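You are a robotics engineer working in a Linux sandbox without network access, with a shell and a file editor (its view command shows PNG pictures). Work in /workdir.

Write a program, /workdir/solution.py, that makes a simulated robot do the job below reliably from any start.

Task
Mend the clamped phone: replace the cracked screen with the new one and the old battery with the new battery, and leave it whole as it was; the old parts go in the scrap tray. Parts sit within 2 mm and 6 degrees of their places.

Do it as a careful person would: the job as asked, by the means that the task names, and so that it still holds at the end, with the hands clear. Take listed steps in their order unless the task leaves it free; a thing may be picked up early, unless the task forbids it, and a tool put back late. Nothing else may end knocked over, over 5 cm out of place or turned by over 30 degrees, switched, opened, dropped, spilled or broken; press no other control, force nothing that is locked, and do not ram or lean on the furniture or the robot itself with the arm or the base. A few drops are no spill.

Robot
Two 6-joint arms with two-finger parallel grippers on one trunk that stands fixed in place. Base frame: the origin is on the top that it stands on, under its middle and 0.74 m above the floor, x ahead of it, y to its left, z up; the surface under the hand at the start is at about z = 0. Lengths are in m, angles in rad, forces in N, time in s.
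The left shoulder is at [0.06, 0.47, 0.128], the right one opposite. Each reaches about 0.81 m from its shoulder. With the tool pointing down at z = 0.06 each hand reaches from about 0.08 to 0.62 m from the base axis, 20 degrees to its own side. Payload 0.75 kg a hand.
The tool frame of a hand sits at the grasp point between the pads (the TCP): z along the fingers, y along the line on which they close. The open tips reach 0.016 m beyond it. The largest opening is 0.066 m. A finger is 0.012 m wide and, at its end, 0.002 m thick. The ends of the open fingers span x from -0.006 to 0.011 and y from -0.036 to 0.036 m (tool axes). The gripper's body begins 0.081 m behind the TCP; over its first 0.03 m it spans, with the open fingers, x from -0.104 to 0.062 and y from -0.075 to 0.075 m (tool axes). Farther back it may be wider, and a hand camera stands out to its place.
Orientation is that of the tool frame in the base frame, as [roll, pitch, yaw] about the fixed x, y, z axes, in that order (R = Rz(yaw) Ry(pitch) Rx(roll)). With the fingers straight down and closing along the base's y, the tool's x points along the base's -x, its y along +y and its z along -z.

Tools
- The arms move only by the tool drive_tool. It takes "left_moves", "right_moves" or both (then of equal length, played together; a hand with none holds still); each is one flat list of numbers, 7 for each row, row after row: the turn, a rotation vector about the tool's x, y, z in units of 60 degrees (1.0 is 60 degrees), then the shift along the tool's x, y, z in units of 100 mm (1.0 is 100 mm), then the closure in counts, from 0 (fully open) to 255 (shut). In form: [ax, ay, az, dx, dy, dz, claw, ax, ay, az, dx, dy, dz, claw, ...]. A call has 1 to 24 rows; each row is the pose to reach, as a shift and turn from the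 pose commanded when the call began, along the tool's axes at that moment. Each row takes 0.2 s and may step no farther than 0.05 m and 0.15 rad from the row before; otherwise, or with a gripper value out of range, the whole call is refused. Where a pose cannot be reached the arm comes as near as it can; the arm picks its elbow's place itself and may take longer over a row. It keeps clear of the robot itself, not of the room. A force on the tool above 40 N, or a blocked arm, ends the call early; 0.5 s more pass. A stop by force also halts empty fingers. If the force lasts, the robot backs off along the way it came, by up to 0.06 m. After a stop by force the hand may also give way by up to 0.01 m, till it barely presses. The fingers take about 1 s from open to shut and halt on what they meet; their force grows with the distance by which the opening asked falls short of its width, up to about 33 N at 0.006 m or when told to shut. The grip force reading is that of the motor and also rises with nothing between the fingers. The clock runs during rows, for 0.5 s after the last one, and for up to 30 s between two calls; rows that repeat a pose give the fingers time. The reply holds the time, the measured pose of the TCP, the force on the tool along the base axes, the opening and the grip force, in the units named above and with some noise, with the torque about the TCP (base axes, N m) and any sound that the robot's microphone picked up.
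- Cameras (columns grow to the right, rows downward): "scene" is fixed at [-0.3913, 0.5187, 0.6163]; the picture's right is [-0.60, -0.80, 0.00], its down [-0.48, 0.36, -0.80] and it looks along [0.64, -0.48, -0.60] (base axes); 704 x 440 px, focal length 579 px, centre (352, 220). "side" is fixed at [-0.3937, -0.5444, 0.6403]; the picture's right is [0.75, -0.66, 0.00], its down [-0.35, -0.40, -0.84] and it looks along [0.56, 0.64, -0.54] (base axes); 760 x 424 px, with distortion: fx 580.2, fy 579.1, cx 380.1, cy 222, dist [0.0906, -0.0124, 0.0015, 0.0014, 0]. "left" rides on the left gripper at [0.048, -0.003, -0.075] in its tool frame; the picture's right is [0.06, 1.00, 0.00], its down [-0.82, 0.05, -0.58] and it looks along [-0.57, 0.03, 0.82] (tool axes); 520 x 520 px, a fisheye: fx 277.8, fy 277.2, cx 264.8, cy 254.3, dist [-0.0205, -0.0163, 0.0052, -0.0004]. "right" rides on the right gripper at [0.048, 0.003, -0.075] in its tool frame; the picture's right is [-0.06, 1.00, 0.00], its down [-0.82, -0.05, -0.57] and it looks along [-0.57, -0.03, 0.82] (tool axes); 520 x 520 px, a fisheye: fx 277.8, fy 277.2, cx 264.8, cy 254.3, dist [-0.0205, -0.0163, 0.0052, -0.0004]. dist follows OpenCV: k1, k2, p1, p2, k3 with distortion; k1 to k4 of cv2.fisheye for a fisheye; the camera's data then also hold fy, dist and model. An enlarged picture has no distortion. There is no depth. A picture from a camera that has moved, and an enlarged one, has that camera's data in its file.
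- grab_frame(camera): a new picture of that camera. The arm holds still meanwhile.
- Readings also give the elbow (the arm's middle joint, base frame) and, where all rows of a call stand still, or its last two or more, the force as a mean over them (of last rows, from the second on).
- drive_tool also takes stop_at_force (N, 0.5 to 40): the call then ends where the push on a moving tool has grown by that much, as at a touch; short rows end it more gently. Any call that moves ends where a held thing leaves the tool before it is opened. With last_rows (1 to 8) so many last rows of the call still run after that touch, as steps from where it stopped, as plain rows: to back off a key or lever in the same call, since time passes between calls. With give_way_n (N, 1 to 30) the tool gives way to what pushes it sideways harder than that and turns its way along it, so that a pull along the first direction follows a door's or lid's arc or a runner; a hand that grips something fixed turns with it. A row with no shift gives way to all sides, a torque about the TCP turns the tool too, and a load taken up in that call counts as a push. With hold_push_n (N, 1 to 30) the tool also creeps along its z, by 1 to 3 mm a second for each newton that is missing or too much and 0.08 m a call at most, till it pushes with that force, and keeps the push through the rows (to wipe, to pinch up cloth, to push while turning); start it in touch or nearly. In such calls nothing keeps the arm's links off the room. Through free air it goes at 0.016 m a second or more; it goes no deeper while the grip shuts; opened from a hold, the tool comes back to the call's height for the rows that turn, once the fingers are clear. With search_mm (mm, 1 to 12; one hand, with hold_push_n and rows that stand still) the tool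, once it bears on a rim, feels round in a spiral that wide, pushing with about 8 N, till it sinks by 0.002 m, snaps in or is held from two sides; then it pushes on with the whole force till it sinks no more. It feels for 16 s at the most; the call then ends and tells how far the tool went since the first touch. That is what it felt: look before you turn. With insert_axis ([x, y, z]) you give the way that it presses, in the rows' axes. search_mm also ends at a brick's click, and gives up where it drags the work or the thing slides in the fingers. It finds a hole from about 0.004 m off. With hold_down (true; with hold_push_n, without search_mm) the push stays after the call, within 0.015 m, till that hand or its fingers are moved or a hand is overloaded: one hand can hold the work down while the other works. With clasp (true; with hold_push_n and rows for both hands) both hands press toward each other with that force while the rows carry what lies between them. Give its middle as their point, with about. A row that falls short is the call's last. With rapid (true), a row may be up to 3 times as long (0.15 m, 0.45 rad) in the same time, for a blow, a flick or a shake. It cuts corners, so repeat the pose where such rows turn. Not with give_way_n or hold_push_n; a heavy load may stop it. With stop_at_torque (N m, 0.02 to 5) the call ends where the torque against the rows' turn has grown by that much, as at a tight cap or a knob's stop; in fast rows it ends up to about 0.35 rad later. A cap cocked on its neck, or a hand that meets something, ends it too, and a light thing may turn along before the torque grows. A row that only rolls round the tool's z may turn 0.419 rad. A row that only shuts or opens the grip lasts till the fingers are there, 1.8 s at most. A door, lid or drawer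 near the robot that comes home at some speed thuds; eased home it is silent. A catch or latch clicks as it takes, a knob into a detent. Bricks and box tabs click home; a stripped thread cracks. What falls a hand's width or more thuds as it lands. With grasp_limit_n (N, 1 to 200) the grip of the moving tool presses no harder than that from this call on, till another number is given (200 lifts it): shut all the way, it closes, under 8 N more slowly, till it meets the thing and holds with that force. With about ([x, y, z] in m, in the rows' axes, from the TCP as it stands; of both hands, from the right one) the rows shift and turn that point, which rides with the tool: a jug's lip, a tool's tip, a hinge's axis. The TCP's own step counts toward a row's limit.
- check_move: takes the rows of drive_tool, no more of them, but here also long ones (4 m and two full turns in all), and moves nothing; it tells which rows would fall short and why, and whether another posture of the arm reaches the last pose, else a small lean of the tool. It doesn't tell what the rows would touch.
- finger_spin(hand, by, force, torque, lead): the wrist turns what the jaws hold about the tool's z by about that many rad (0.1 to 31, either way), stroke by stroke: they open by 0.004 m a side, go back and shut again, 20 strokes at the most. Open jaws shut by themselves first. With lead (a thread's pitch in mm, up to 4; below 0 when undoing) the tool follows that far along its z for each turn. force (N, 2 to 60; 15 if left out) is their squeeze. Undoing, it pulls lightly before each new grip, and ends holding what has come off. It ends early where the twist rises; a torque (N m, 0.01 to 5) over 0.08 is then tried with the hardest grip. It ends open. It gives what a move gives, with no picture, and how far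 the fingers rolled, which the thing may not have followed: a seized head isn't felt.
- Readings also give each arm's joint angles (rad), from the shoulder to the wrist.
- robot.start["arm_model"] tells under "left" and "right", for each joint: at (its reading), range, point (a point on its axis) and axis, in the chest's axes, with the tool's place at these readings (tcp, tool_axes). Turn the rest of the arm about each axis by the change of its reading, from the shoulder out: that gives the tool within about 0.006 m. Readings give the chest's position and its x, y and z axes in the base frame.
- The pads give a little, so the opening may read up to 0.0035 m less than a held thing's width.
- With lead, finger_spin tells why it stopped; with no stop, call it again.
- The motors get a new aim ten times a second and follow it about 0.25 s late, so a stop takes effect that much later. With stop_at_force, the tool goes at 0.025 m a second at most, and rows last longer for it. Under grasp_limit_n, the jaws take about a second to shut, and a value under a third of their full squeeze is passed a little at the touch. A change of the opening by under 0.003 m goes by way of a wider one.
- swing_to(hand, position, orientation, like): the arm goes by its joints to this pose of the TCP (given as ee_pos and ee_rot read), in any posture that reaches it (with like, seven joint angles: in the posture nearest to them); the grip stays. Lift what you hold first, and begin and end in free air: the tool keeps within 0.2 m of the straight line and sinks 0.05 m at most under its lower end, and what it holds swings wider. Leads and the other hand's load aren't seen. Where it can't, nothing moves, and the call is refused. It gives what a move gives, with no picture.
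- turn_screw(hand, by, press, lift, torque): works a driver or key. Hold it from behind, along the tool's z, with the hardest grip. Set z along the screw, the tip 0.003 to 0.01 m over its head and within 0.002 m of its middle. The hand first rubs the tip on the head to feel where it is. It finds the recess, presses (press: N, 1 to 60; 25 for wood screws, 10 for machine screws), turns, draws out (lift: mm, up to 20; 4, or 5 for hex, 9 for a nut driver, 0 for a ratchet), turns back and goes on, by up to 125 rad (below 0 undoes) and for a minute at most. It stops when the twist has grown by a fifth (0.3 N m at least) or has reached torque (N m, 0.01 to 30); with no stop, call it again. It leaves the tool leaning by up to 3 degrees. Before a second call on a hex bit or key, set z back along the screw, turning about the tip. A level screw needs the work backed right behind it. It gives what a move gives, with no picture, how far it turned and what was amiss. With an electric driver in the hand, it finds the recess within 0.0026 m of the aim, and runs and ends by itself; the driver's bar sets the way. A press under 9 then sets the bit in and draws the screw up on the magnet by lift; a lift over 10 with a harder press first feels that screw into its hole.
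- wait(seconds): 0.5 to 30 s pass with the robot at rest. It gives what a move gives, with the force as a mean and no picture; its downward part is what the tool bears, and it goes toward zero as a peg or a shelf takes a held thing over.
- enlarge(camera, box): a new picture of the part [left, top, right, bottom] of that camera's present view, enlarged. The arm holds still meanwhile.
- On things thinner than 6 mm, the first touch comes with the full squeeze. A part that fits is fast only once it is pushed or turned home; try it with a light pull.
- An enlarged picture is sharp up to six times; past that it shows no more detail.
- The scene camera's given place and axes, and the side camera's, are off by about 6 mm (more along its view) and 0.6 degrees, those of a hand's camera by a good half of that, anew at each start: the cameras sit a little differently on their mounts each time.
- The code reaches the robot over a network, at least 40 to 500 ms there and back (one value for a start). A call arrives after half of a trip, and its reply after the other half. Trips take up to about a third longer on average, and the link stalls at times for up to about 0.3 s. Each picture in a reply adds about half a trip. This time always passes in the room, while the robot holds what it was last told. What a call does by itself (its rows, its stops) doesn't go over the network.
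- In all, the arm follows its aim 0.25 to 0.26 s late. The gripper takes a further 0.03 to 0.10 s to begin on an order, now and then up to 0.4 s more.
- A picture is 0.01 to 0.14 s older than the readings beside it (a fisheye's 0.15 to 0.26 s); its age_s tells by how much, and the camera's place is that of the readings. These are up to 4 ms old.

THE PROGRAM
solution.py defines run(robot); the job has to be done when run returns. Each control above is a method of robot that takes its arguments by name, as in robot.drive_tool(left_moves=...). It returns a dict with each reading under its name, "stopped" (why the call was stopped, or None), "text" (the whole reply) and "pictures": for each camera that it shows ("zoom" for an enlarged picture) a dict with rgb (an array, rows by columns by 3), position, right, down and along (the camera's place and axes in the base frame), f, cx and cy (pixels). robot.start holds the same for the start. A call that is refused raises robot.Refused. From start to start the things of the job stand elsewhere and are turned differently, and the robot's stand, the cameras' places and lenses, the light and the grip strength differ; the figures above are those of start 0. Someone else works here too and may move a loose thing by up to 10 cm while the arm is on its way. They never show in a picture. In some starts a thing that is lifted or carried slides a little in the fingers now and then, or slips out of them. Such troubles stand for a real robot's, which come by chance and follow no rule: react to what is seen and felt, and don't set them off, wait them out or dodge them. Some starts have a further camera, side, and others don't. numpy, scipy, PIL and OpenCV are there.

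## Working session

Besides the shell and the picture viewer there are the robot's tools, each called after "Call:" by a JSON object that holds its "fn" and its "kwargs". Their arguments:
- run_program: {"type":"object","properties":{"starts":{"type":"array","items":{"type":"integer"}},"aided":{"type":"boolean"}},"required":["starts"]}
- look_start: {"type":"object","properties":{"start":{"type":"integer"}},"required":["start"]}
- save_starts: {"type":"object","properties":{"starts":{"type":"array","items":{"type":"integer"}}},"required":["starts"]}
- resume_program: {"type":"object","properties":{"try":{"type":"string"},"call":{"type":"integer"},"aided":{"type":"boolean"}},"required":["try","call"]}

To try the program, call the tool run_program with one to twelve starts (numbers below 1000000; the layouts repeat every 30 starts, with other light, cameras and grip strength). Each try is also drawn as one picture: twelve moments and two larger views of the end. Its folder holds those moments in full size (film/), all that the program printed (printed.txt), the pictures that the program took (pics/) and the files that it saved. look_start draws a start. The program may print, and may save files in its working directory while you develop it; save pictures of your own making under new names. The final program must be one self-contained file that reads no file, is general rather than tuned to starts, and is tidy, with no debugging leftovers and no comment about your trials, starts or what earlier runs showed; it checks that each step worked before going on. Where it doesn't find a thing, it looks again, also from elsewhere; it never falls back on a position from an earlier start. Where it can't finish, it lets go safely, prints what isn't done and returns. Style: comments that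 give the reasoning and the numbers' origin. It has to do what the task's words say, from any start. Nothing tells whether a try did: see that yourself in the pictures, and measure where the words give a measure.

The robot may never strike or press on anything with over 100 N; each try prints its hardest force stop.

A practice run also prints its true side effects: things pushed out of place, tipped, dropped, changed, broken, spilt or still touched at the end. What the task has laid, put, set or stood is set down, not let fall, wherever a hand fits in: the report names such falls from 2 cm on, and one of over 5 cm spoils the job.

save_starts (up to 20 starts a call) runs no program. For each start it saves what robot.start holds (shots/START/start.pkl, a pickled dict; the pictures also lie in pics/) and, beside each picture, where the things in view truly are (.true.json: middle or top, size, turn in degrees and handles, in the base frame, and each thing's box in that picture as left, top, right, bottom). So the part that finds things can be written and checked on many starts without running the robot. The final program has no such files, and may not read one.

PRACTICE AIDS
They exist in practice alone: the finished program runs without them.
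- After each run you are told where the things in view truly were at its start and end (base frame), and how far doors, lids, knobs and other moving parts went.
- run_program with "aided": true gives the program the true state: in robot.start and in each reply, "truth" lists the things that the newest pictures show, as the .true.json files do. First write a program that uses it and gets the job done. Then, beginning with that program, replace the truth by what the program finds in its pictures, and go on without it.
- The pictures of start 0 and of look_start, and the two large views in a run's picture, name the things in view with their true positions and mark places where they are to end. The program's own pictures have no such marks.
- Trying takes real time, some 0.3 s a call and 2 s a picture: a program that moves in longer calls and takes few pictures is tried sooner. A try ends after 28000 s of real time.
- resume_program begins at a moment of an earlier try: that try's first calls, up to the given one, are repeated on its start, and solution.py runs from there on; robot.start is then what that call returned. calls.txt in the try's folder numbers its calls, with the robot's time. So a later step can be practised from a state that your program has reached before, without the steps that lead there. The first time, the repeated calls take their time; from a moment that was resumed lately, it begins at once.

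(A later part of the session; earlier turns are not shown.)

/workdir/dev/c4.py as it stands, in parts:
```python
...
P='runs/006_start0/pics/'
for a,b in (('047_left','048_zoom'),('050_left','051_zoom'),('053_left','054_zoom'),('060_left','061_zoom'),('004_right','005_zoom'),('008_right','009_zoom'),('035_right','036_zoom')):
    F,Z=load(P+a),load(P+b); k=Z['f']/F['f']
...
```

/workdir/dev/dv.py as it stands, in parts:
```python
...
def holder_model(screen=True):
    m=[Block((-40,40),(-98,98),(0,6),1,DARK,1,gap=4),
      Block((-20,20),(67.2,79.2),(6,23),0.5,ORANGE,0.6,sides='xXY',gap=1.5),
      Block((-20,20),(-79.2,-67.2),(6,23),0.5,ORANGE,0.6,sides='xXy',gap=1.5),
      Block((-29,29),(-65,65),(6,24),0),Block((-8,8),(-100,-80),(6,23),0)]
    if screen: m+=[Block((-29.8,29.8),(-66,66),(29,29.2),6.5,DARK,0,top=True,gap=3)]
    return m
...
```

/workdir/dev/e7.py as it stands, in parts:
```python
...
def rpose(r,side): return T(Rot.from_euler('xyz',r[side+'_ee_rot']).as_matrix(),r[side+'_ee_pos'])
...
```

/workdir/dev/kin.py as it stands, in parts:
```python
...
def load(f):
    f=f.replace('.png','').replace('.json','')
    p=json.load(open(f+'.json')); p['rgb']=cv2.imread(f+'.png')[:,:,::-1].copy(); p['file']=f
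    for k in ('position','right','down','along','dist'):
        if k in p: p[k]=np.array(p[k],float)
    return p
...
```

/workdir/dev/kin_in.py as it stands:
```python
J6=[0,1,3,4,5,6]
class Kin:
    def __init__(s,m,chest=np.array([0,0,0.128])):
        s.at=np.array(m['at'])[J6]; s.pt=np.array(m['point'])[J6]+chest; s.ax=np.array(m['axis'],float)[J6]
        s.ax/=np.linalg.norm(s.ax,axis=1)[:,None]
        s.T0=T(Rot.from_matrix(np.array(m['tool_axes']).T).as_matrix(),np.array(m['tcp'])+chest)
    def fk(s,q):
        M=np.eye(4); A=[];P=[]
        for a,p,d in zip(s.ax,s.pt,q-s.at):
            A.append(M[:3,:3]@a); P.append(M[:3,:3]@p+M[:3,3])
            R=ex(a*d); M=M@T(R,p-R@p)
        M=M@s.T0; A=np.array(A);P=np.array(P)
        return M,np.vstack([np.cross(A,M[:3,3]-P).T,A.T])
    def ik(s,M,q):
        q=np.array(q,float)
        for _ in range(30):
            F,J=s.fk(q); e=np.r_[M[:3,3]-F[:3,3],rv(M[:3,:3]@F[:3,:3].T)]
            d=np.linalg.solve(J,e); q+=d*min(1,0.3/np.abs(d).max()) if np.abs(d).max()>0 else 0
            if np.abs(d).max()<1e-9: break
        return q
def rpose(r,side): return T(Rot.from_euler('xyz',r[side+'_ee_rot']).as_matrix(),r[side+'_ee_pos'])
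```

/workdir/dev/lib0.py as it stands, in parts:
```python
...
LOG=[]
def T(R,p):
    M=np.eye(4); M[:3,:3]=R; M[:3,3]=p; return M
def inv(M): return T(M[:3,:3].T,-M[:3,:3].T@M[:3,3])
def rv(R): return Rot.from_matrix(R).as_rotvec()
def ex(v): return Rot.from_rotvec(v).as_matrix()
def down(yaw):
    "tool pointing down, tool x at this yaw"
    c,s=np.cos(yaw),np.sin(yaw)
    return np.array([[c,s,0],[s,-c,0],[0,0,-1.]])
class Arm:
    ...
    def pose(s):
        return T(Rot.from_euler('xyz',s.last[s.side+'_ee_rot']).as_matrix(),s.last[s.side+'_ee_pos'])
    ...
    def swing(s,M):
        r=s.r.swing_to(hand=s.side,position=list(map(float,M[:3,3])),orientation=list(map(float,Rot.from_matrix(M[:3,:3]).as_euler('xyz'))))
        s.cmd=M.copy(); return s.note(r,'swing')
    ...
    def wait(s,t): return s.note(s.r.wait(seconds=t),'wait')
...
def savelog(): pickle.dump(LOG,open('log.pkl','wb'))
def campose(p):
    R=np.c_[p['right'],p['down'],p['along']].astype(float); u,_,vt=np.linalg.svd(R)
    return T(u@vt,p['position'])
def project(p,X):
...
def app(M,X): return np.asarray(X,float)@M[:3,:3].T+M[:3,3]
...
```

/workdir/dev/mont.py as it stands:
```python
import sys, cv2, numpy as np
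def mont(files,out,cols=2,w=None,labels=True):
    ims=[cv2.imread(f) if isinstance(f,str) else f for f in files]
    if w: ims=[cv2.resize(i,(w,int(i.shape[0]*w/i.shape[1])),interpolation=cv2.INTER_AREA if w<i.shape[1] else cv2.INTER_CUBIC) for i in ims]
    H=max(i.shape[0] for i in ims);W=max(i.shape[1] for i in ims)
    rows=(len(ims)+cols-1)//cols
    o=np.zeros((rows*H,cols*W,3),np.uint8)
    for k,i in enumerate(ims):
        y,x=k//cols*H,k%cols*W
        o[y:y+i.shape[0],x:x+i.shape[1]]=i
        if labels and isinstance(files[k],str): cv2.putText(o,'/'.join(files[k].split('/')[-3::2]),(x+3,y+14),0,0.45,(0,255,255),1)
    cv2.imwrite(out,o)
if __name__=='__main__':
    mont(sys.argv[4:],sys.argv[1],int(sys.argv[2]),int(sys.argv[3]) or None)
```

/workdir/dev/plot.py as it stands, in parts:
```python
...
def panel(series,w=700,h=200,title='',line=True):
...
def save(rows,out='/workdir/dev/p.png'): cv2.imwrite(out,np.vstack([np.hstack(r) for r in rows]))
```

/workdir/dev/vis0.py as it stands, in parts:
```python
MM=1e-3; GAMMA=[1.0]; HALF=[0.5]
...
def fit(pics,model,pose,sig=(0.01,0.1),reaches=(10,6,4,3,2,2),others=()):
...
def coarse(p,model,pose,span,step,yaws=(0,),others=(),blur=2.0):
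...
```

View /workdir/dev/m1.png

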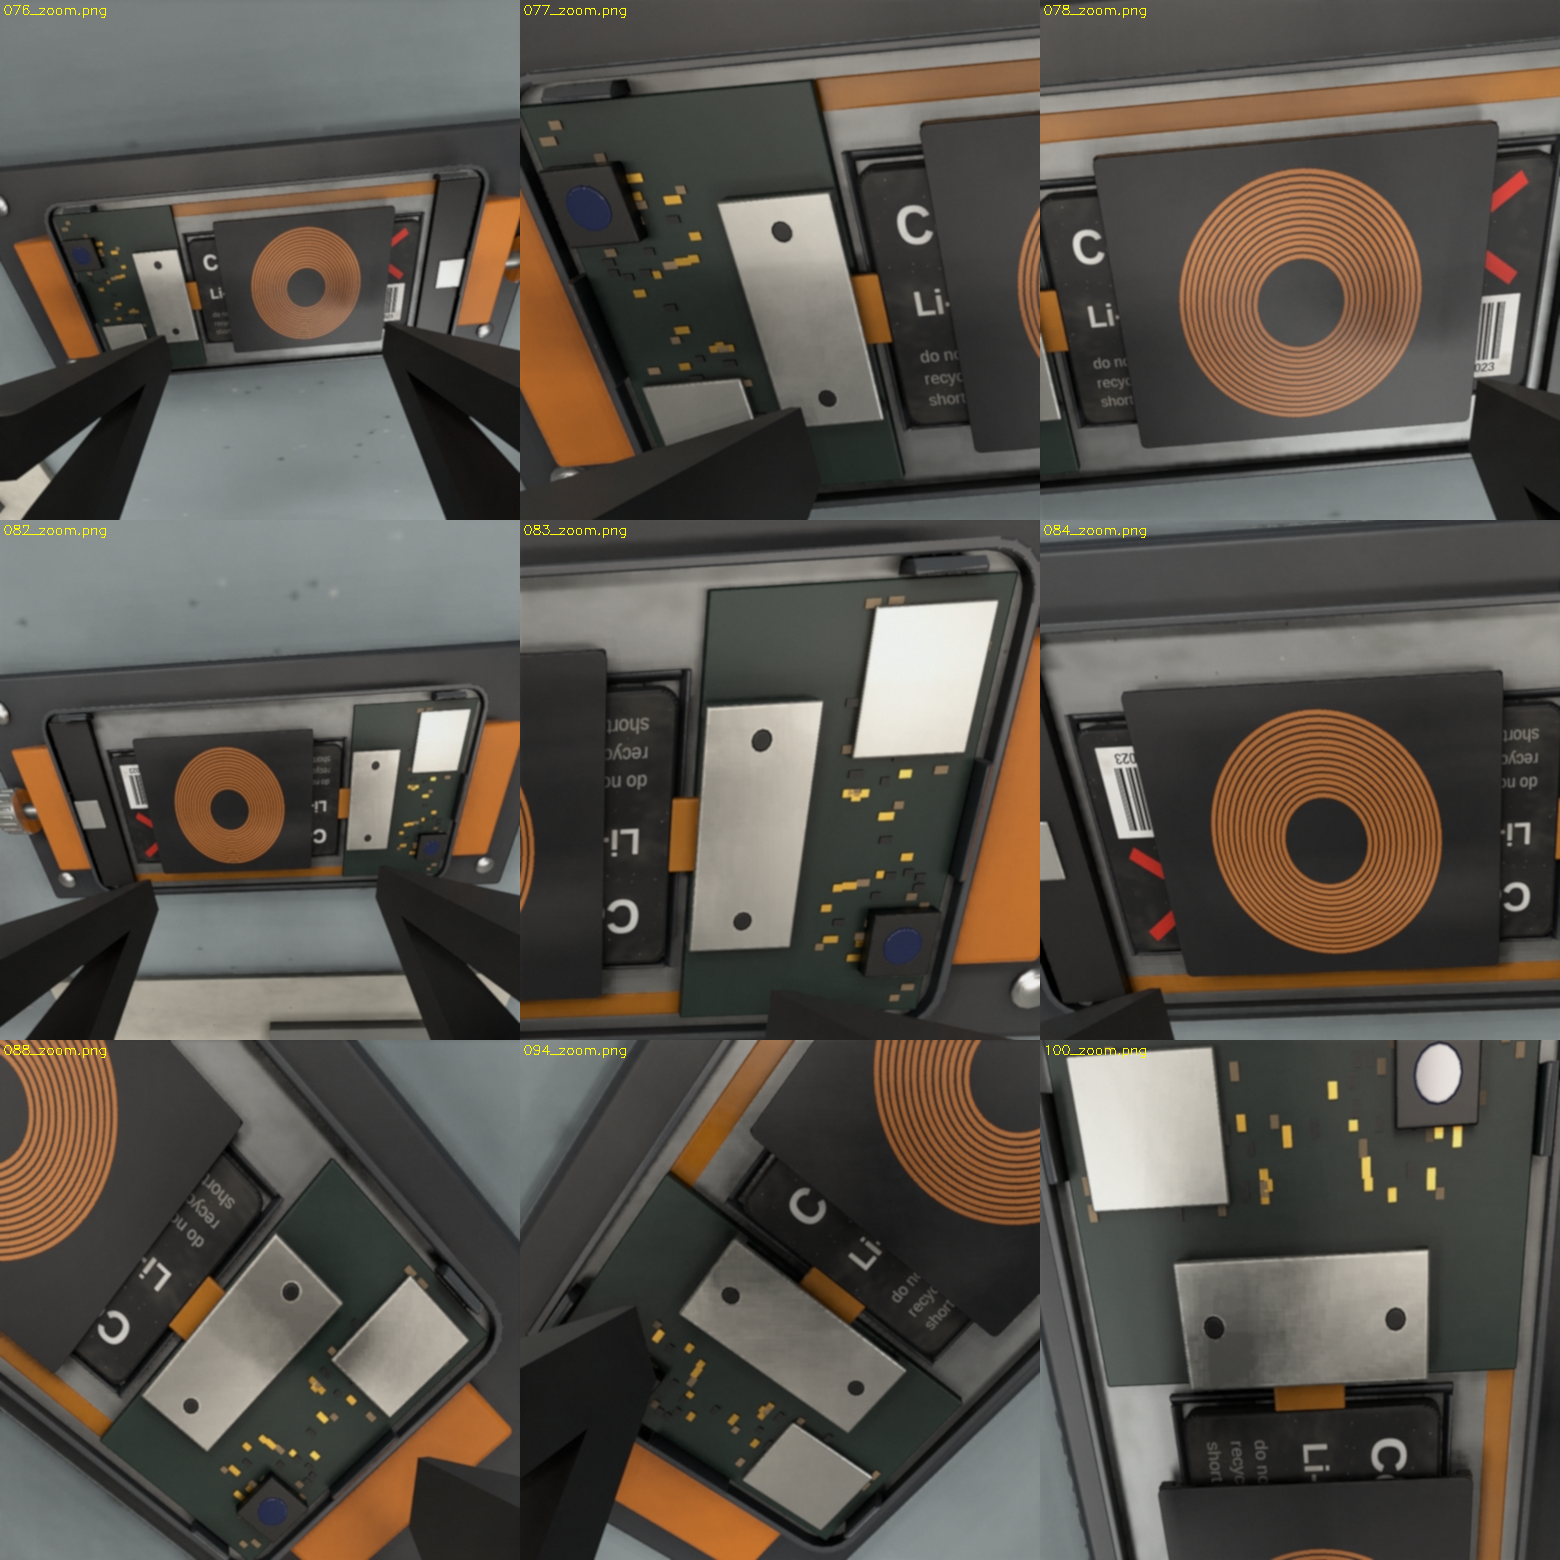

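```bash
cd /workdir; python3 -c "
import pickle
L=pickle.load(open('runs/012_start0/log.pkl','rb'))
seen={}
for l in L:
    for t in l['r'].get('truth',[]) if not isinstance(l['r'].get('truth'),dict) else l['r']['truth']['things']: seen[t['name']]=t
for t in seen.values(): print(t)
for l in L[:12]: print(l['what'], l['r']['stopped'], [k for k in l['r'] if 'left' not in k and 'right' not in k])
"
cat > dev/c5.py <<'EOF'
from dv import *
P='runs/012_start0/pics/'
# top-down rectification at z=25 with mm grid
H=T(np.eye(3),[.243,.01,0])
fs=[('058_right','060_zoom','061_zoom','062_zoom'),('064_right','065_zoom','066_zoom','067_zoom'),('069_right','070_zoom','071_zoom','072_zoom'),('075_right','076_zoom','077_zoom','078_zoom'),('081_right','082_zoom','083_zoom','084_zoom'),('086_right','087_zoom','088_zoom','089_zoom'),('092_right','093_zoom','094_zoom','095_zoom'),('097_right','098_zoom','100_zoom','101_zoom')]
views=[]; m=holder_model(False)
for f in fs:
    ps=[load(P+x) for x in f]; p=ps[0]; C=campose(p); C=T(ex(np.radians([1.7,-.6,-3.7]))@C[:3,:3],C[:3,3]+[-.006,.003,.007])
    M,sc=coarse(p,m,inv(C)@H,0.02,0.002,yaws=np.radians([-2,0,2]),blur=3)
    M,info=fit([p],m,M,sig=(0.01,0.05),reaches=(14,10,8,6,4,3,2,2)); M,info=fit(ps[:2],m,M,sig=(0.01,0.05),reaches=(6,4,3,2,2)); print(info['good'],info['rms'],(inv(M)[:3,3]*1e3).round(1))
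    views.append([ps,M])
pickle.dump(views,open('dev/v12.pkl','wb'))
def rect(p,M,z,x=(-35,35),y=(-72,72),k=10):
    X,Y=np.meshgrid(np.arange(x[0],x[1],1/k),np.arange(y[0],y[1],1/k),indexing='ij')
    uv=(project(p,app(M,np.stack([X,Y,np.full_like(X,z)],-1)*MM))-.3).astype(np.float32)
    im=cv2.remap((255*(p['rgb'][:,:,::-1]/255.)**.7).astype(np.uint8),uv,None,cv2.INTER_CUBIC)
    for a in range(-70,71,10):
        if y[0]<=a<y[1]: im[::4,(a-y[0])*k]=(0,255,255); cv2.putText(im,str(a),((a-y[0])*k+2,12),0,.4,(0,255,255))
        if x[0]<=a<x[1]: im[(a-x[0])*k,::4]=(0,255,255); cv2.putText(im,str(a),(2,(a-x[0])*k-2),0,.4,(0,255,255))
    return im
cv2.imwrite('dev/m1.png',np.vstack([rect(views[i][0][1],views[i][1],23) for i in (1,4)]))
EOF
python3 dev/c5.py
```

```text
{'name': 'new battery', 'centre': [0.226, 0.227, 0.014], 'size': [0.085, 0.034, 0.004], 'yaw': -90.0, 'tilt': 0, 'foot_top_z': [0.012, 0.016]}
{'name': 'connector bracket', 'centre': [0.243, 0.045, 0.025], 'size': [0.014, 0.03, 0.004], 'yaw': -90.0, 'tilt': 0, 'foot_top_z': [0.023, 0.027]}
{'name': 'coil plate', 'centre': [0.243, -0.001, 0.025], 'size': [0.054, 0.043, 0.004], 'yaw': -90.0, 'tilt': 0, 'foot_top_z': [0.023, 0.027]}
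{'name': 'new screen', 'centre': [0.051, 0.234, 0.006], 'size': [0.132, 0.06, 0.005], 'yaw': -9.0, 'tilt': 2, 'foot_top_z': [0.0, 0.011]}
{'name': 'cracked screen', 'centre': [0.273, -0.232, 0.007], 'size': [0.132, 0.06, 0.005], 'yaw': -90.0, 'tilt': 0, 'foot_top_z': [0.004, 0.009]}
{'name': 'old battery', 'centre': [0.243, 0.005, 0.023], 'size': [0.085, 0.034, 0.004], 'yaw': -90.0, 'tilt': 0, 'foot_top_z': [0.021, 0.026]}
{'name': 'scrap', 'top': [0.268, -0.235, 0.004], 'size': [0.174, 0.144], 'yaw': -90.0}
{'name': 'parts board', 'centre': [0.273, 0.565, 0.006], 'size': [0.17, 0.19, 0.012], 'yaw': -90.0, 'tilt': 0, 'foot_top_z': [0.0, 0.012]}
{'name': 'scrap tray', 'centre': [0.268, -0.235, 0.012], 'size': [0.18, 0.15, 0.024], 'yaw': -90.0, 'tilt': 0, 'foot_top_z': [0.0, 0.024]}
{'name': 'earpiece', 'centre': [0.275, 0.52, 0.007], 'size': [0.006, 0.014, 0.004], 'yaw': -90.0, 'tilt': 0, 'foot_top_z': [0.005, 0.009]}
{'name': 'key mat', 'centre': [0.211, 0.525, 0.015], 'size': [0.043, 0.037, 0.007], 'yaw': -90.0, 'tilt': 0, 'foot_top_z': [0.012, 0.019]}
{'name': 'front shell', 'centre': [0.336, 0.565, 0.011], 'size': [0.112, 0.047, 0.011], 'yaw': -90.0, 'tilt': 0, 'foot_top_z': [0.005, 0.016]}
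{'name': 'leaflet', 'centre': [0.57, -0.003, 0.133], 'size': [0.42, 0.193, 0.265], 'yaw': -92.0, 'tilt': 0, 'foot_top_z': [0.0, 0.265]}
{'name': 'display window', 'centre': [0.275, 0.605, 0.013], 'size': [0.044, 0.038, 0.002], 'yaw': -90.0, 'tilt': 0, 'foot_top_z': [0.012, 0.014]}
{'name': 'small display', 'centre': [0.211, 0.61, 0.014], 'size': [0.041, 0.035, 0.004], 'yaw': -90.0, 'tilt': 0, 'foot_top_z': [0.012, 0.016]}
swing None ['stopped', 'text', 'time_s', 'chest position', 'chest axes', 'truth']
swing None ['stopped', 'text', 'time_s', 'chest position', 'chest axes', 'truth']
swing None ['stopped', 'text', 'time_s', 'chest position', 'chest axes', 'truth']
('rows', 17, {'stop_at_force': 4}) stopped in row 13 (right hand): the force on the tool changed by as much as was asked; the commanded pose now lies on the row's line, as far along as the tool got ['stopped', 'text', 'time_s', 'chest position', 'chest axes', 'truth']
('rows', 3, {}) None ['stopped', 'text', 'time_s', 'chest position', 'chest axes', 'truth']
swing None ['stopped', 'text', 'time_s', 'chest position', 'chest axes', 'truth']
swing None ['stopped', 'text', 'time_s', 'chest position', 'chest axes', 'truth']
swing None ['stopped', 'text', 'time_s', 'chest position', 'chest axes', 'truth']
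swing None ['stopped', 'text', 'time_s', 'chest position', 'chest axes', 'truth']
swing None ['stopped', 'text', 'time_s', 'chest position', 'chest axes', 'truth']
swing None ['stopped', 'text', 'time_s', 'chest position', 'chest axes', 'truth']
swing None ['stopped', 'text', 'time_s', 'chest position', 'chest axes', 'truth']
0.8929889298892989 0.32503678429329486 [  0.6 -27.2 204.1]
0.745 0.28940415341833253 [  0.3 -13.3 156.2]
0.9482758620689655 0.3987226568052969 [  0.9  14.8 148.9]
0.4822485207100592 0.3464839556857691 [ 33.3  -0.9 140.8]
0.835820895522388 0.4309874256547794 [-26.3   7.5 148.9]
0.647887323943662 0.46938926483882637 [-19.1  12.7 147.9]
0.7066666666666667 0.43549107617398325 [ 20.2 -15.6 140.7]
0.7674418604651163 0.36013841564763693 [  6.4  55.8 147.5]
```

View /workdir/dev/m1.png

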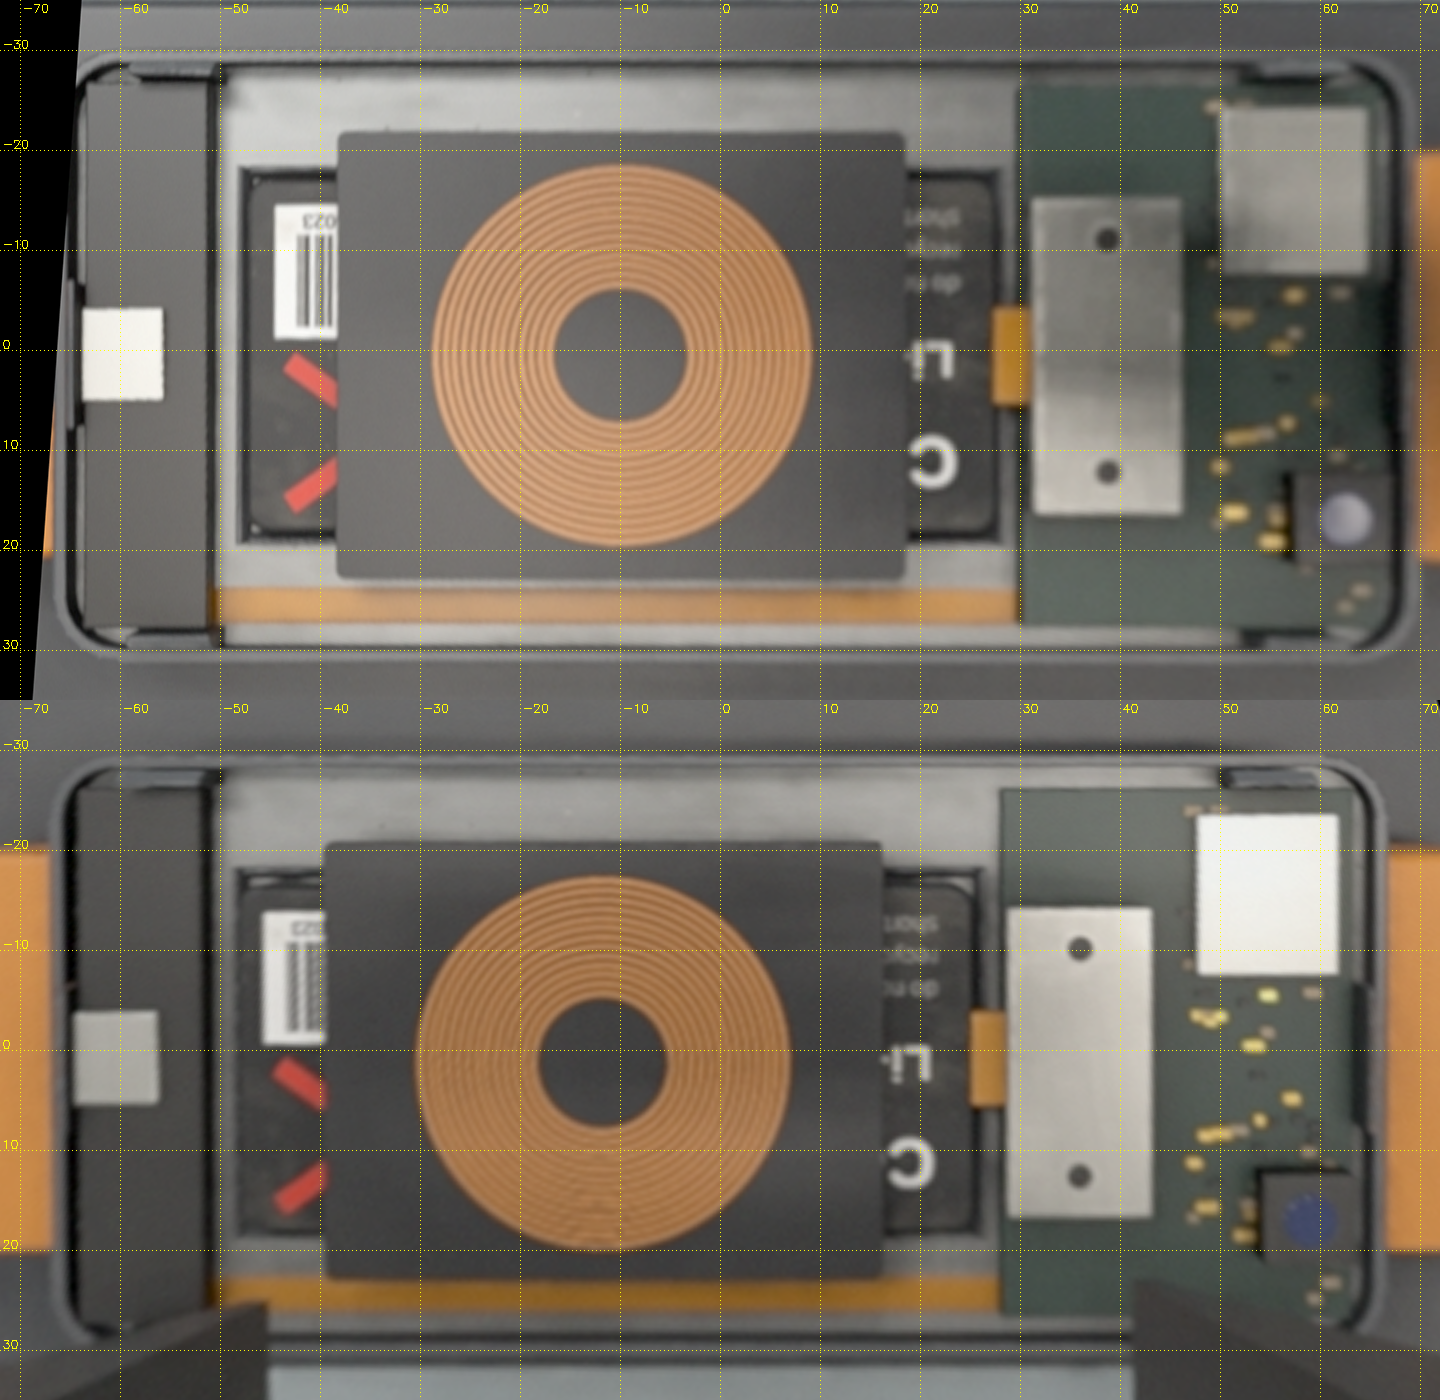

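```bash
cd /workdir
cat > dev/e10.py <<'EOF'
def run(robot):
    A=Arm(robot,'right'); K=Kin(robot.start['arm_model']['right'])
    Arm(robot,'left').swing(T(down(np.pi),[0.30,0.35,0.22]))
    A.swing(T(down(-np.pi/2),[0.243,0.01,0.11])); M0=A.cmd.copy()
    q0=K.ik(M0,np.array(A.last['right_joint angles'])[J6]); rng=np.random.default_rng(0)
    st=robot.start; N=inv(campose(st['pictures']['right']))@rpose(st,'right')
    def model(q):
        J=K.fk(q)[1]; r=-J[2,1]
        return np.array([0,-52*r+4.3,-9,0.7,-0.9,0.4])*1e-3, np.array([4.7,33*r-2.7,8.3,2.4,2.4,4.6])*1e-3
    bias=np.zeros((3,6)); j=np.arange(6); E=[]
    for t in range(14):
        G=T(ex(rng.normal(size=3)*0.004)@M0[:3,:3],M0[:3,3]+rng.normal(size=3)*0.003); qg=K.ik(G,q0); es=[]
        for it in range(3):
            q=K.ik(A.pose(),q0); sag,f=model(q); d=qg-q
            sd=np.where(np.abs(d)>np.array([.5,.5,.7,1.5,1.5,3])*1e-3,np.sign(d),0).astype(int)
            c=np.where(sd!=0,qg+sag+sd*f+bias[sd,j],q+sag)
            A.swing(K.fk(c)[0]); LOG[-1].update(G=G,sd=sd); A.wait(0.7); P=A.pose(); q1=K.ik(P,q0)
            bias[sd,j]+=np.where(sd!=0,0.5*(qg-q1),0)
            es.append(np.r_[(P[:3,3]-G[:3,3])*1e3,np.degrees(np.linalg.norm(rv(P[:3,:3]@G[:3,:3].T)))])
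            print(t,it,sd,'d',(d*1e3).round(1),'res',((qg-q1)*1e3).round(1),es[-1].round(2))
        E.append(es)
    E=np.array(E); print('bias',(bias*1e3).round(1)); print(np.sqrt((E[2:]**2).mean(0)).round(2).tolist())
    savelog()
EOF
cat dev/lib0.py dev/kin_in.py dev/e10.py > solution.py
```

```text
(no output)
```

Call:
{"fn": "run_program", "kwargs": {"starts": [0], "aided": true}}

```text
start 0: the program ran to its end; ended at 96 s after 86 calls; force stops 0; side effects: none; picture: runs/013_start0/film.png
truly, at the start (base frame, m): new battery middle [0.226, 0.227, 0.014], turned -90.0 degrees; new screen middle [0.051, 0.234, 0.006], turned -9.0 degrees; cracked screen middle [0.243, 0.01, 0.027], turned -90.0 degrees; scrap top [0.268, -0.235, 0.004], turned -90.0 degrees; parts board middle [0.383, 0.01, 0.006], turned -90.0 degrees; scrap tray middle [0.268, -0.235, 0.012], turned -90.0 degrees; leaflet middle [0.57, -0.003, 0.133], turned -92.0 degrees; parts board middle [0.184, 0.229, 0.006], turned -90.0 degrees; earpiece middle [0.275, 0.52, 0.007], turned -90.0 degrees; key mat middle [0.211, 0.525, 0.015], turned -90.0 degrees; front shell middle [0.336, 0.565, 0.011], turned -90.0 degrees; parts board middle [0.273, 0.565, 0.006], turned -90.0 degrees; display window middle [0.275, 0.605, 0.013], turned -90.0 degrees
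truly, at the end (base frame, m): new battery middle [0.226, 0.227, 0.014], turned -90.0 degrees; new screen middle [0.051, 0.234, 0.006], turned -9.0 degrees; cracked screen middle [0.243, 0.01, 0.027], turned -90.0 degrees; scrap top [0.268, -0.235, 0.004], turned -90.0 degrees; parts board middle [0.383, 0.01, 0.006], turned -90.0 degrees; parts board middle [0.184, 0.229, 0.006], turned -90.0 degrees; earpiece middle [0.275, 0.52, 0.007], turned -90.0 degrees; scrap tray middle [0.268, -0.235, 0.012], turned -90.0 degrees; key mat middle [0.211, 0.525, 0.015], turned -90.0 degrees; front shell middle [0.336, 0.565, 0.011], turned -90.0 degrees; parts board middle [0.273, 0.565, 0.006], turned -90.0 degrees; leaflet middle [0.57, -0.003, 0.133], turned -92.0 degrees; display window middle [0.275, 0.605, 0.013], turned -90.0 degrees; small display middle [0.211, 0.61, 0.014], turned -90.0 degrees
0.76  0.23  0.32  0.13]
7 2 [-1  0  1  0 -1 -1] d [-1.4 -0.1  1.2 -0.3 -1.6 -3.6] res [-0.3  1.  -3.1 -0.3  1.5 -2.6] [-0.36 -0.27 -0.38  0.13]
8 0 [ 0 -1  1  1 -1  0] d [  0.5 -19.1  44.8   2.4 -27.2  -2.5] res [ 0.9  2.7 -3.6 -0.4  3.7 -1.7] [ 0.32 -0.19  0.33  0.22]
8 1 [ 1  1 -1  0  1  0] d [ 0.9  2.7 -3.6 -0.4  3.7 -1.7] res [ 0.5  0.7 -1.1 -0.4  3.3 -2. ] [0.32 0.31 0.03 0.22]
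8 2 [ 1  1 -1  0  1  0] d [ 0.5  0.7 -1.1 -0.4  3.3 -2. ] res [ 0.2  0.  -0.3  0.6  3.5 -2.5] [ 0.42  0.51 -0.07  0.24]
9 0 [-1  1  1 -1  1 -1] d [ -9.6   5.2   4.1  -7.3   4.2 -11.6] res [ 1.5 -0.9  4.2 -1.3 -2.6  6.7] [0.61 0.25 0.79 0.3 ]
9 1 [ 1 -1  1  0 -1  1] d [ 1.5 -0.9  4.2 -1.3 -2.6  6.7] res [ 0.7  0.5  0.8 -1.9 -1.9  4. ] [-0.09 -0.15  0.49  0.21]
9 2 [ 1  0  1 -1 -1  1] d [ 0.7  0.5  0.8 -1.9 -1.9  4. ] res [-0.4  1.3 -0.9 -0.  -0.2  2.7] [-0.29 -0.15  0.39  0.18]
10 0 [ 1  1 -1 -1  1  1] d [ 11.1   8.4 -17.3  -4.7   3.6   9.4] res [-1.9  3.3 -4.1  1.2  3.1 -2.3] [-0.81  0.01  0.48  0.15]
10 1 [-1  1 -1  0  1  0] d [-1.9  3.3 -4.1  1.2  3.1 -2.3] res [-1.   0.1 -0.2  1.2  2.5 -3.3] [-0.11  0.51 -0.02  0.19]
10 2 [-1  0  0  0  1 -1] d [-1.   0.1 -0.2  1.2  2.5 -3.3] res [-1.5  1.9 -2.7  3.2  0.7 -4.1] [-0.31 -0.39  0.18  0.22]
11 0 [ 1 -1  1  1 -1  0] d [  2.5 -13.3  14.   15.4  -4.9   2.9] res [ 0.5 -3.4  3.   3.1 -3.1  2.3] [ 0.81 -0.26 -0.85  0.3 ]
11 1 [ 0 -1  1  1 -1  0] d [ 0.5 -3.4  3.   3.1 -3.1  2.3] res [ 0.5 -0.6 -0.1  2.4 -0.9  2.5] [ 0.61 -0.46 -0.35  0.21]
11 2 [ 0 -1  0  1  0  0] d [ 0.5 -0.6 -0.1  2.4 -0.9  2.5] res [ 0.2  2.8 -2.   0.6  2.2  3.4] [ 0.21 -0.06  0.85  0.26]
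12 0 [-1 -1  1 -1  0 -1] d [-3.  -2.4  4.4 -7.5  0.5 -3.6] res [-0.3 -2.2  2.  -0.1 -2.  -2.7] [-0.14  0.08 -0.51  0.19]
12 1 [ 0 -1  1  0 -1  0] d [-0.3 -2.2  2.  -0.1 -2.  -2.7] res [-0.4 -0.7 -0.5  0.6 -2.9 -3. ] [-0.34 -0.62 -0.51  0.28]
12 2 [ 0 -1  0  0 -1  0] d [-0.4 -0.7 -0.5  0.6 -2.9 -3. ] res [-0.4 -0.9  1.6 -1.2 -3.3 -2.8] [-0.54 -0.12 -0.01  0.22]
13 0 [-1  1 -1  1 -1 -1] d [-6.9 14.3 -4.2  7.3 -5.5 -3.8] res [-0.2 -0.1  0.7  0.7  6.9  4.8] [0.6  1.43 0.17 0.52]
13 1 [0 0 1 0 1 1] d [-0.2 -0.1  0.7  0.7  6.9  4.8] res [ 0.1  0.5 -6.3  2.3  1.1 -1.2] [-0.   -1.37 -1.63  0.3 ]
13 2 [ 0  0 -1  1  0  0] d [ 0.1  0.5 -6.3  2.3  1.1 -1.2] res [-0.6  0.1  8.1 -1.2  1.8 -1.4] [0.3  2.33 2.47 0.58]
bias [[ 0.   0.   0.   0.   0.   0. ]
 [ 0.2  0.2 -3.   1.5  2.4  0.9]
 [-1.6  0.8  1.7  0.4  0.8 -0.7]]
[[0.51, 0.62, 0.7, 0.29], [0.33, 0.56, 0.67, 0.22], [0.37, 0.85, 0.89, 0.3]]
```

```bash
cd /workdir; cat runs/013_start0/printed.txt; head -8 runs/013_start0/calls.txt
```

```text
0 0 [ 1 -1  1 -1 -1 -1] d [  2.3 -16.3   5.3  -1.5  -5.1  -5.3] res [ 0.8  0.  -1.3  3.  -3.4 -0.3] [ 0.59 -1.29 -0.38  0.32]
0 1 [ 1  0 -1  1 -1  0] d [ 0.8  0.  -1.3  3.  -3.4 -0.3] res [ 0.3 -0.2  1.   1.2 -0.9 -0.6] [ 0.39 -0.09  0.22  0.08]
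0 2 [0 0 1 0 0 0] d [ 0.3 -0.2  1.   1.2 -0.9 -0.6] res [ 0.9 -0.4 -5.6 -0.5  4.2  0.2] [ 0.19 -0.59 -1.88  0.12]
1 0 [ 1 -1  1  1 -1  1] d [ 6.1 -9.2 12.7  5.2 -8.2 10. ] res [ 1.9  0.3  5.5 -3.1  0.4 -1.1] [0.8  1.17 1.78 0.44]
1 1 [ 1  0  1 -1  0  0] d [ 1.9  0.3  5.5 -3.1  0.4 -1.1] res [-0.3  1.  -2.4 -0.6 -2.2 -2.6] [-0.6  -0.83 -0.22  0.25]
1 2 [ 0  1 -1  0 -1  0] d [-0.3  1.  -2.4 -0.6 -2.2 -2.6] res [-0.4  0.7 -1.3  0.1  6.8 -2.8] [ 0.2   1.07 -0.02  0.38]
2 0 [ 1  1 -1 -1  1  0] d [  0.5  14.1 -20.8  -9.5  24.8   1.5] res [-0.5 -0.8 -1.8  0.5 -0.1  3.2] [-0.3  -0.37 -0.95  0.27]
2 1 [-1 -1 -1  0  0  1] d [-0.5 -0.8 -1.8  0.5 -0.1  3.2] res [-0.6 -0.1  4.3 -0.1 -1.9  2.2] [-0.1   0.73  1.25  0.21]
2 2 [-1  0  1  0 -1  0] d [-0.6 -0.1  4.3 -0.1 -1.9  2.2] res [ 0.1  0.3 -4.7 -0.4  4.6  1.9] [-0.1  -0.17 -1.25  0.1 ]
3 0 [-1  0 -1  1  1 -1] d [-15.    0.3 -11.5   8.2   2.9 -18.6] res [-0.9  1.9 -3.8  2.2 -2.2 -2.9] [-0.5  -1.2  -0.15  0.29]
3 1 [-1  1 -1  1 -1  0] d [-0.9  1.9 -3.8  2.2 -2.2 -2.9] res [ 1.8 -1.5  2.8 -3.9 -3.5 -1.5] [ 0.1  -0.1   0.05  0.33]
3 2 [ 1 -1  1 -1 -1  0] d [ 1.8 -1.5  2.8 -3.9 -3.5 -1.5] res [ 0.6  0.6  1.7 -2.6  0.3 -0.8] [0.   0.5  0.85 0.23]
4 0 [ 1 -1  1 -1 -1  1] d [ 14.7  -9.5  20.5  -5.4 -11.6  16.1] res [ 0.6  5.1 -3.6 -1.9  5.7  1.6] [0.07 0.37 1.54 0.43]
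4 1 [ 1  1 -1 -1  1  0] d [ 0.6  5.1 -3.6 -1.9  5.7  1.6] res [-0.2 -2.7  2.8  1.1 -3.5  1.4] [ 0.07 -0.13 -0.56  0.23]
4 2 [ 0 -1  1  0 -1  0] d [-0.2 -2.7  2.8  1.1 -3.5  1.4] res [-0.8 -2.1  2.8  3.4 -7.5  0.6] [-0.03 -0.93 -0.26  0.45]
5 0 [-1  1 -1  0  1 -1] d [ -5.9  17.4 -32.3  -0.4  14.7  -6.4] res [-0.2  3.1 -5.2 -1.1  3.9 -0.6] [-0.42 -0.24  0.03  0.12]
5 1 [ 0  1 -1  0  1  0] d [-0.2  3.1 -5.2 -1.1  3.9 -0.6] res [-0.4 -0.5 -0.3 -1.1  2.6 -0.8] [-0.22  0.56 -0.37  0.12]
5 2 [ 0 -1  0  0  1  0] d [-0.4 -0.5 -0.3 -1.1  2.6 -0.8] res [ 0.2  0.2  0.4 -2.  -7.7 -0.2] [-0.82 -1.24  0.23  0.43]
6 0 [-1 -1  1  0 -1 -1] d [ -8.5 -15.2  15.3  -1.2  -8.5 -12.7] res [ 0.9  0.2  2.2 -2.9 -0.7  3.9] [0.02 0.38 0.76 0.25]
6 1 [ 1  0  1 -1  0  1] d [ 0.9  0.2  2.2 -2.9 -0.7  3.9] res [-1.  -1.2  1.6  1.5 -1.3  0.5] [-0.18  0.18 -0.14  0.14]
6 2 [-1 -1  1  1  0  0] d [-1.  -1.2  1.6  1.5 -1.3  0.5] res [-1.  -0.8  1.2  2.3 -3.1  0.5] [-0.18 -0.32 -0.04  0.22]
7 0 [ 1  1 -1  1  1  1] d [ 12.1  17.3 -34.4   8.6   8.2  15. ] res [-1.3 -0.7  1.6 -1.   0.5 -4.5] [-0.66  0.73  0.12  0.21]
7 1 [-1 -1  1  0  0 -1] d [-1.3 -0.7  1.6 -1.   0.5 -4.5] res [-1.4 -0.1  1.2 -0.3 -1.6 -3.6] [-0.76  0.23  0.32  0.13]
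7 2 [-1  0  1  0 -1 -1] d [-1.4 -0.1  1.2 -0.3 -1.6 -3.6] res [-0.3  1.  -3.1 -0.3  1.5 -2.6] [-0.36 -0.27 -0.38  0.13]
8 0 [ 0 -1  1  1 -1  0] d [  0.5 -19.1  44.8   2.4 -27.2  -2.5] res [ 0.9  2.7 -3.6 -0.4  3.7 -1.7] [ 0.32 -0.19  0.33  0.22]
8 1 [ 1  1 -1  0  1  0] d [ 0.9  2.7 -3.6 -0.4  3.7 -1.7] res [ 0.5  0.7 -1.1 -0.4  3.3 -2. ] [0.32 0.31 0.03 0.22]
8 2 [ 1  1 -1  0  1  0] d [ 0.5  0.7 -1.1 -0.4  3.3 -2. ] res [ 0.2  0.  -0.3  0.6  3.5 -2.5] [ 0.42  0.51 -0.07  0.24]
9 0 [-1  1  1 -1  1 -1] d [ -9.6   5.2   4.1  -7.3   4.2 -11.6] res [ 1.5 -0.9  4.2 -1.3 -2.6  6.7] [0.61 0.25 0.79 0.3 ]
9 1 [ 1 -1  1  0 -1  1] d [ 1.5 -0.9  4.2 -1.3 -2.6  6.7] res [ 0.7  0.5  0.8 -1.9 -1.9  4. ] [-0.09 -0.15  0.49  0.21]
9 2 [ 1  0  1 -1 -1  1] d [ 0.7  0.5  0.8 -1.9 -1.9  4. ] res [-0.4  1.3 -0.9 -0.  -0.2  2.7] [-0.29 -0.15  0.39  0.18]
10 0 [ 1  1 -1 -1  1  1] d [ 11.1   8.4 -17.3  -4.7   3.6   9.4] res [-1.9  3.3 -4.1  1.2  3.1 -2.3] [-0.81  0.01  0.48  0.15]
10 1 [-1  1 -1  0  1  0] d [-1.9  3.3 -4.1  1.2  3.1 -2.3] res [-1.   0.1 -0.2  1.2  2.5 -3.3] [-0.11  0.51 -0.02  0.19]
10 2 [-1  0  0  0  1 -1] d [-1.   0.1 -0.2  1.2  2.5 -3.3] res [-1.5  1.9 -2.7  3.2  0.7 -4.1] [-0.31 -0.39  0.18  0.22]
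11 0 [ 1 -1  1  1 -1  0] d [  2.5 -13.3  14.   15.4  -4.9   2.9] res [ 0.5 -3.4  3.   3.1 -3.1  2.3] [ 0.81 -0.26 -0.85  0.3 ]
11 1 [ 0 -1  1  1 -1  0] d [ 0.5 -3.4  3.   3.1 -3.1  2.3] res [ 0.5 -0.6 -0.1  2.4 -0.9  2.5] [ 0.61 -0.46 -0.35  0.21]
11 2 [ 0 -1  0  1  0  0] d [ 0.5 -0.6 -0.1  2.4 -0.9  2.5] res [ 0.2  2.8 -2.   0.6  2.2  3.4] [ 0.21 -0.06  0.85  0.26]
12 0 [-1 -1  1 -1  0 -1] d [-3.  -2.4  4.4 -7.5  0.5 -3.6] res [-0.3 -2.2  2.  -0.1 -2.  -2.7] [-0.14  0.08 -0.51  0.19]
12 1 [ 0 -1  1  0 -1  0] d [-0.3 -2.2  2.  -0.1 -2.  -2.7] res [-0.4 -0.7 -0.5  0.6 -2.9 -3. ] [-0.34 -0.62 -0.51  0.28]
12 2 [ 0 -1  0  0 -1  0] d [-0.4 -0.7 -0.5  0.6 -2.9 -3. ] res [-0.4 -0.9  1.6 -1.2 -3.3 -2.8] [-0.54 -0.12 -0.01  0.22]
13 0 [-1  1 -1  1 -1 -1] d [-6.9 14.3 -4.2  7.3 -5.5 -3.8] res [-0.2 -0.1  0.7  0.7  6.9  4.8] [0.6  1.43 0.17 0.52]
13 1 [0 0 1 0 1 1] d [-0.2 -0.1  0.7  0.7  6.9  4.8] res [ 0.1  0.5 -6.3  2.3  1.1 -1.2] [-0.   -1.37 -1.63  0.3 ]
13 2 [ 0  0 -1  1  0  0] d [ 0.1  0.5 -6.3  2.3  1.1 -1.2] res [-0.6  0.1  8.1 -1.2  1.8 -1.4] [0.3  2.33 2.47 0.58]
bias [[ 0.   0.   0.   0.   0.   0. ]
 [ 0.2  0.2 -3.   1.5  2.4  0.9]
 [-1.6  0.8  1.7  0.4  0.8 -0.7]]
[[0.51, 0.62, 0.7, 0.29], [0.33, 0.56, 0.67, 0.22], [0.37, 0.85, 0.89, 0.3]]
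1 1.4 s swing_to
2 3.1 s swing_to
3 4.0 s swing_to
4 5.4 s wait
5 6.2 s swing_to
6 7.6 s wait
7 8.4 s swing_to
8 9.8 s wait
```

```bash
cd /workdir; cat > dev/a4.py <<'EOF'
from dv import *
st=pickle.load(open('shots/0/start.pkl','rb')); K=Kin(st['arm_model']['right'])
L=[l for l in pickle.load(open('runs/013_start0/log.pkl','rb')) if l['side']=='right']
q0=np.array(L[0]['r']['right_joint angles'])[J6]
print(L[2]['r']['text'])
rows=[]
for l in L[1:]:
    r=l['r']; c=K.ik(l['cmd'],q0); q=K.ik(rpose(r,'right'),q0); qr=np.array(r['right_joint angles'])[J6]
    J=K.fk(q)[1]; F=r.get('right_mean force',r['right_contact_force']); tau=J.T@np.r_[F,r['right_wrist_torque']]
    rows.append(np.r_[c,q,qr,tau,l.get('sd',np.zeros(6)+9)])
R=np.array(rows); c,q,qr,tau,sd=[R[:,6*i:6*i+6] for i in range(5)]
P=[]
for j in (0,1,2,4):
    m=q[:,j].mean()
    P.append([panel([(c[:,j]-m)*1e3,(q[:,j]-m)*1e3,(qr[:,j]-qr[:,j].mean())*1e3],w=1100,h=260,title='j%d cmd, q(ik), q(read)'%j),panel([((c[1::2,j]-qr[1::2,j])*1e3,tau[1::2,j])],w=400,h=260,line=False,title='tau vs c-qread')])
    print(j,'sd q-qr',np.std(q[:,j]-qr[:,j])*1e3,'swing->wait change ik',np.std(q[1::2,j]-q[0::2,j])*1e3,'read',np.std(qr[1::2,j]-qr[0::2,j])*1e3)
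save(P)
EOF
python3 dev/a4.py
```

```text
time_s: 5.4
left_ee_pos: [0.2995, 0.3488, 0.2145]
left_ee_rot: [3.131, -0.021, 3.14]
left_contact_force: [3.4, -1.4, 1.1]
left_mean force: [2.92, -2.36, 1.41]
left_wrist_torque: [0.03, 0.07, 0.06]
left_opening: 0.0659
left_grasp_force: 0.0
left_joint angles: [0.468, -0.281, 0.0, 1.915, 0.0, 1.532, 0.466]
left_elbow: [0.0356, 0.4828, 0.4323]
right_ee_pos: [0.2439, 0.0071, 0.1107]
right_ee_rot: [-3.14, -0.005, -1.569]
right_contact_force: [2.2, 4.9, -0.8]
right_mean force: [1.9, 4.95, -0.87]
right_wrist_torque: [0.09, 0.02, -0.07]
right_opening: 0.0662
right_grasp_force: 0.0
right_joint angles: [1.204, 0.581, 0.0, 1.108, -0.003, 1.456, -0.368]
right_elbow: [0.1355, -0.2699, 0.3479]
chest position: [-0.0, 0.0, 0.1281]
chest axes: [[1.0, 0.0, 0.0], [0.0, 1.0, 0.0], [0.0, 0.0, 1.0]]
0 sd q-qr 0.5995067200763442 swing->wait change ik 0.5000497908530187 read 0.8587947046129292
1 sd q-qr 0.8201704520771348 swing->wait change ik 0.8845172602552159 read 0.8601138984851647
2 sd q-qr 1.2349091309629396 swing->wait change ik 1.5504165073003444 read 1.437472271249853
4 sd q-qr 1.197600988134403 swing->wait change ik 1.5843364512847384 read 1.5267828135125188
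```

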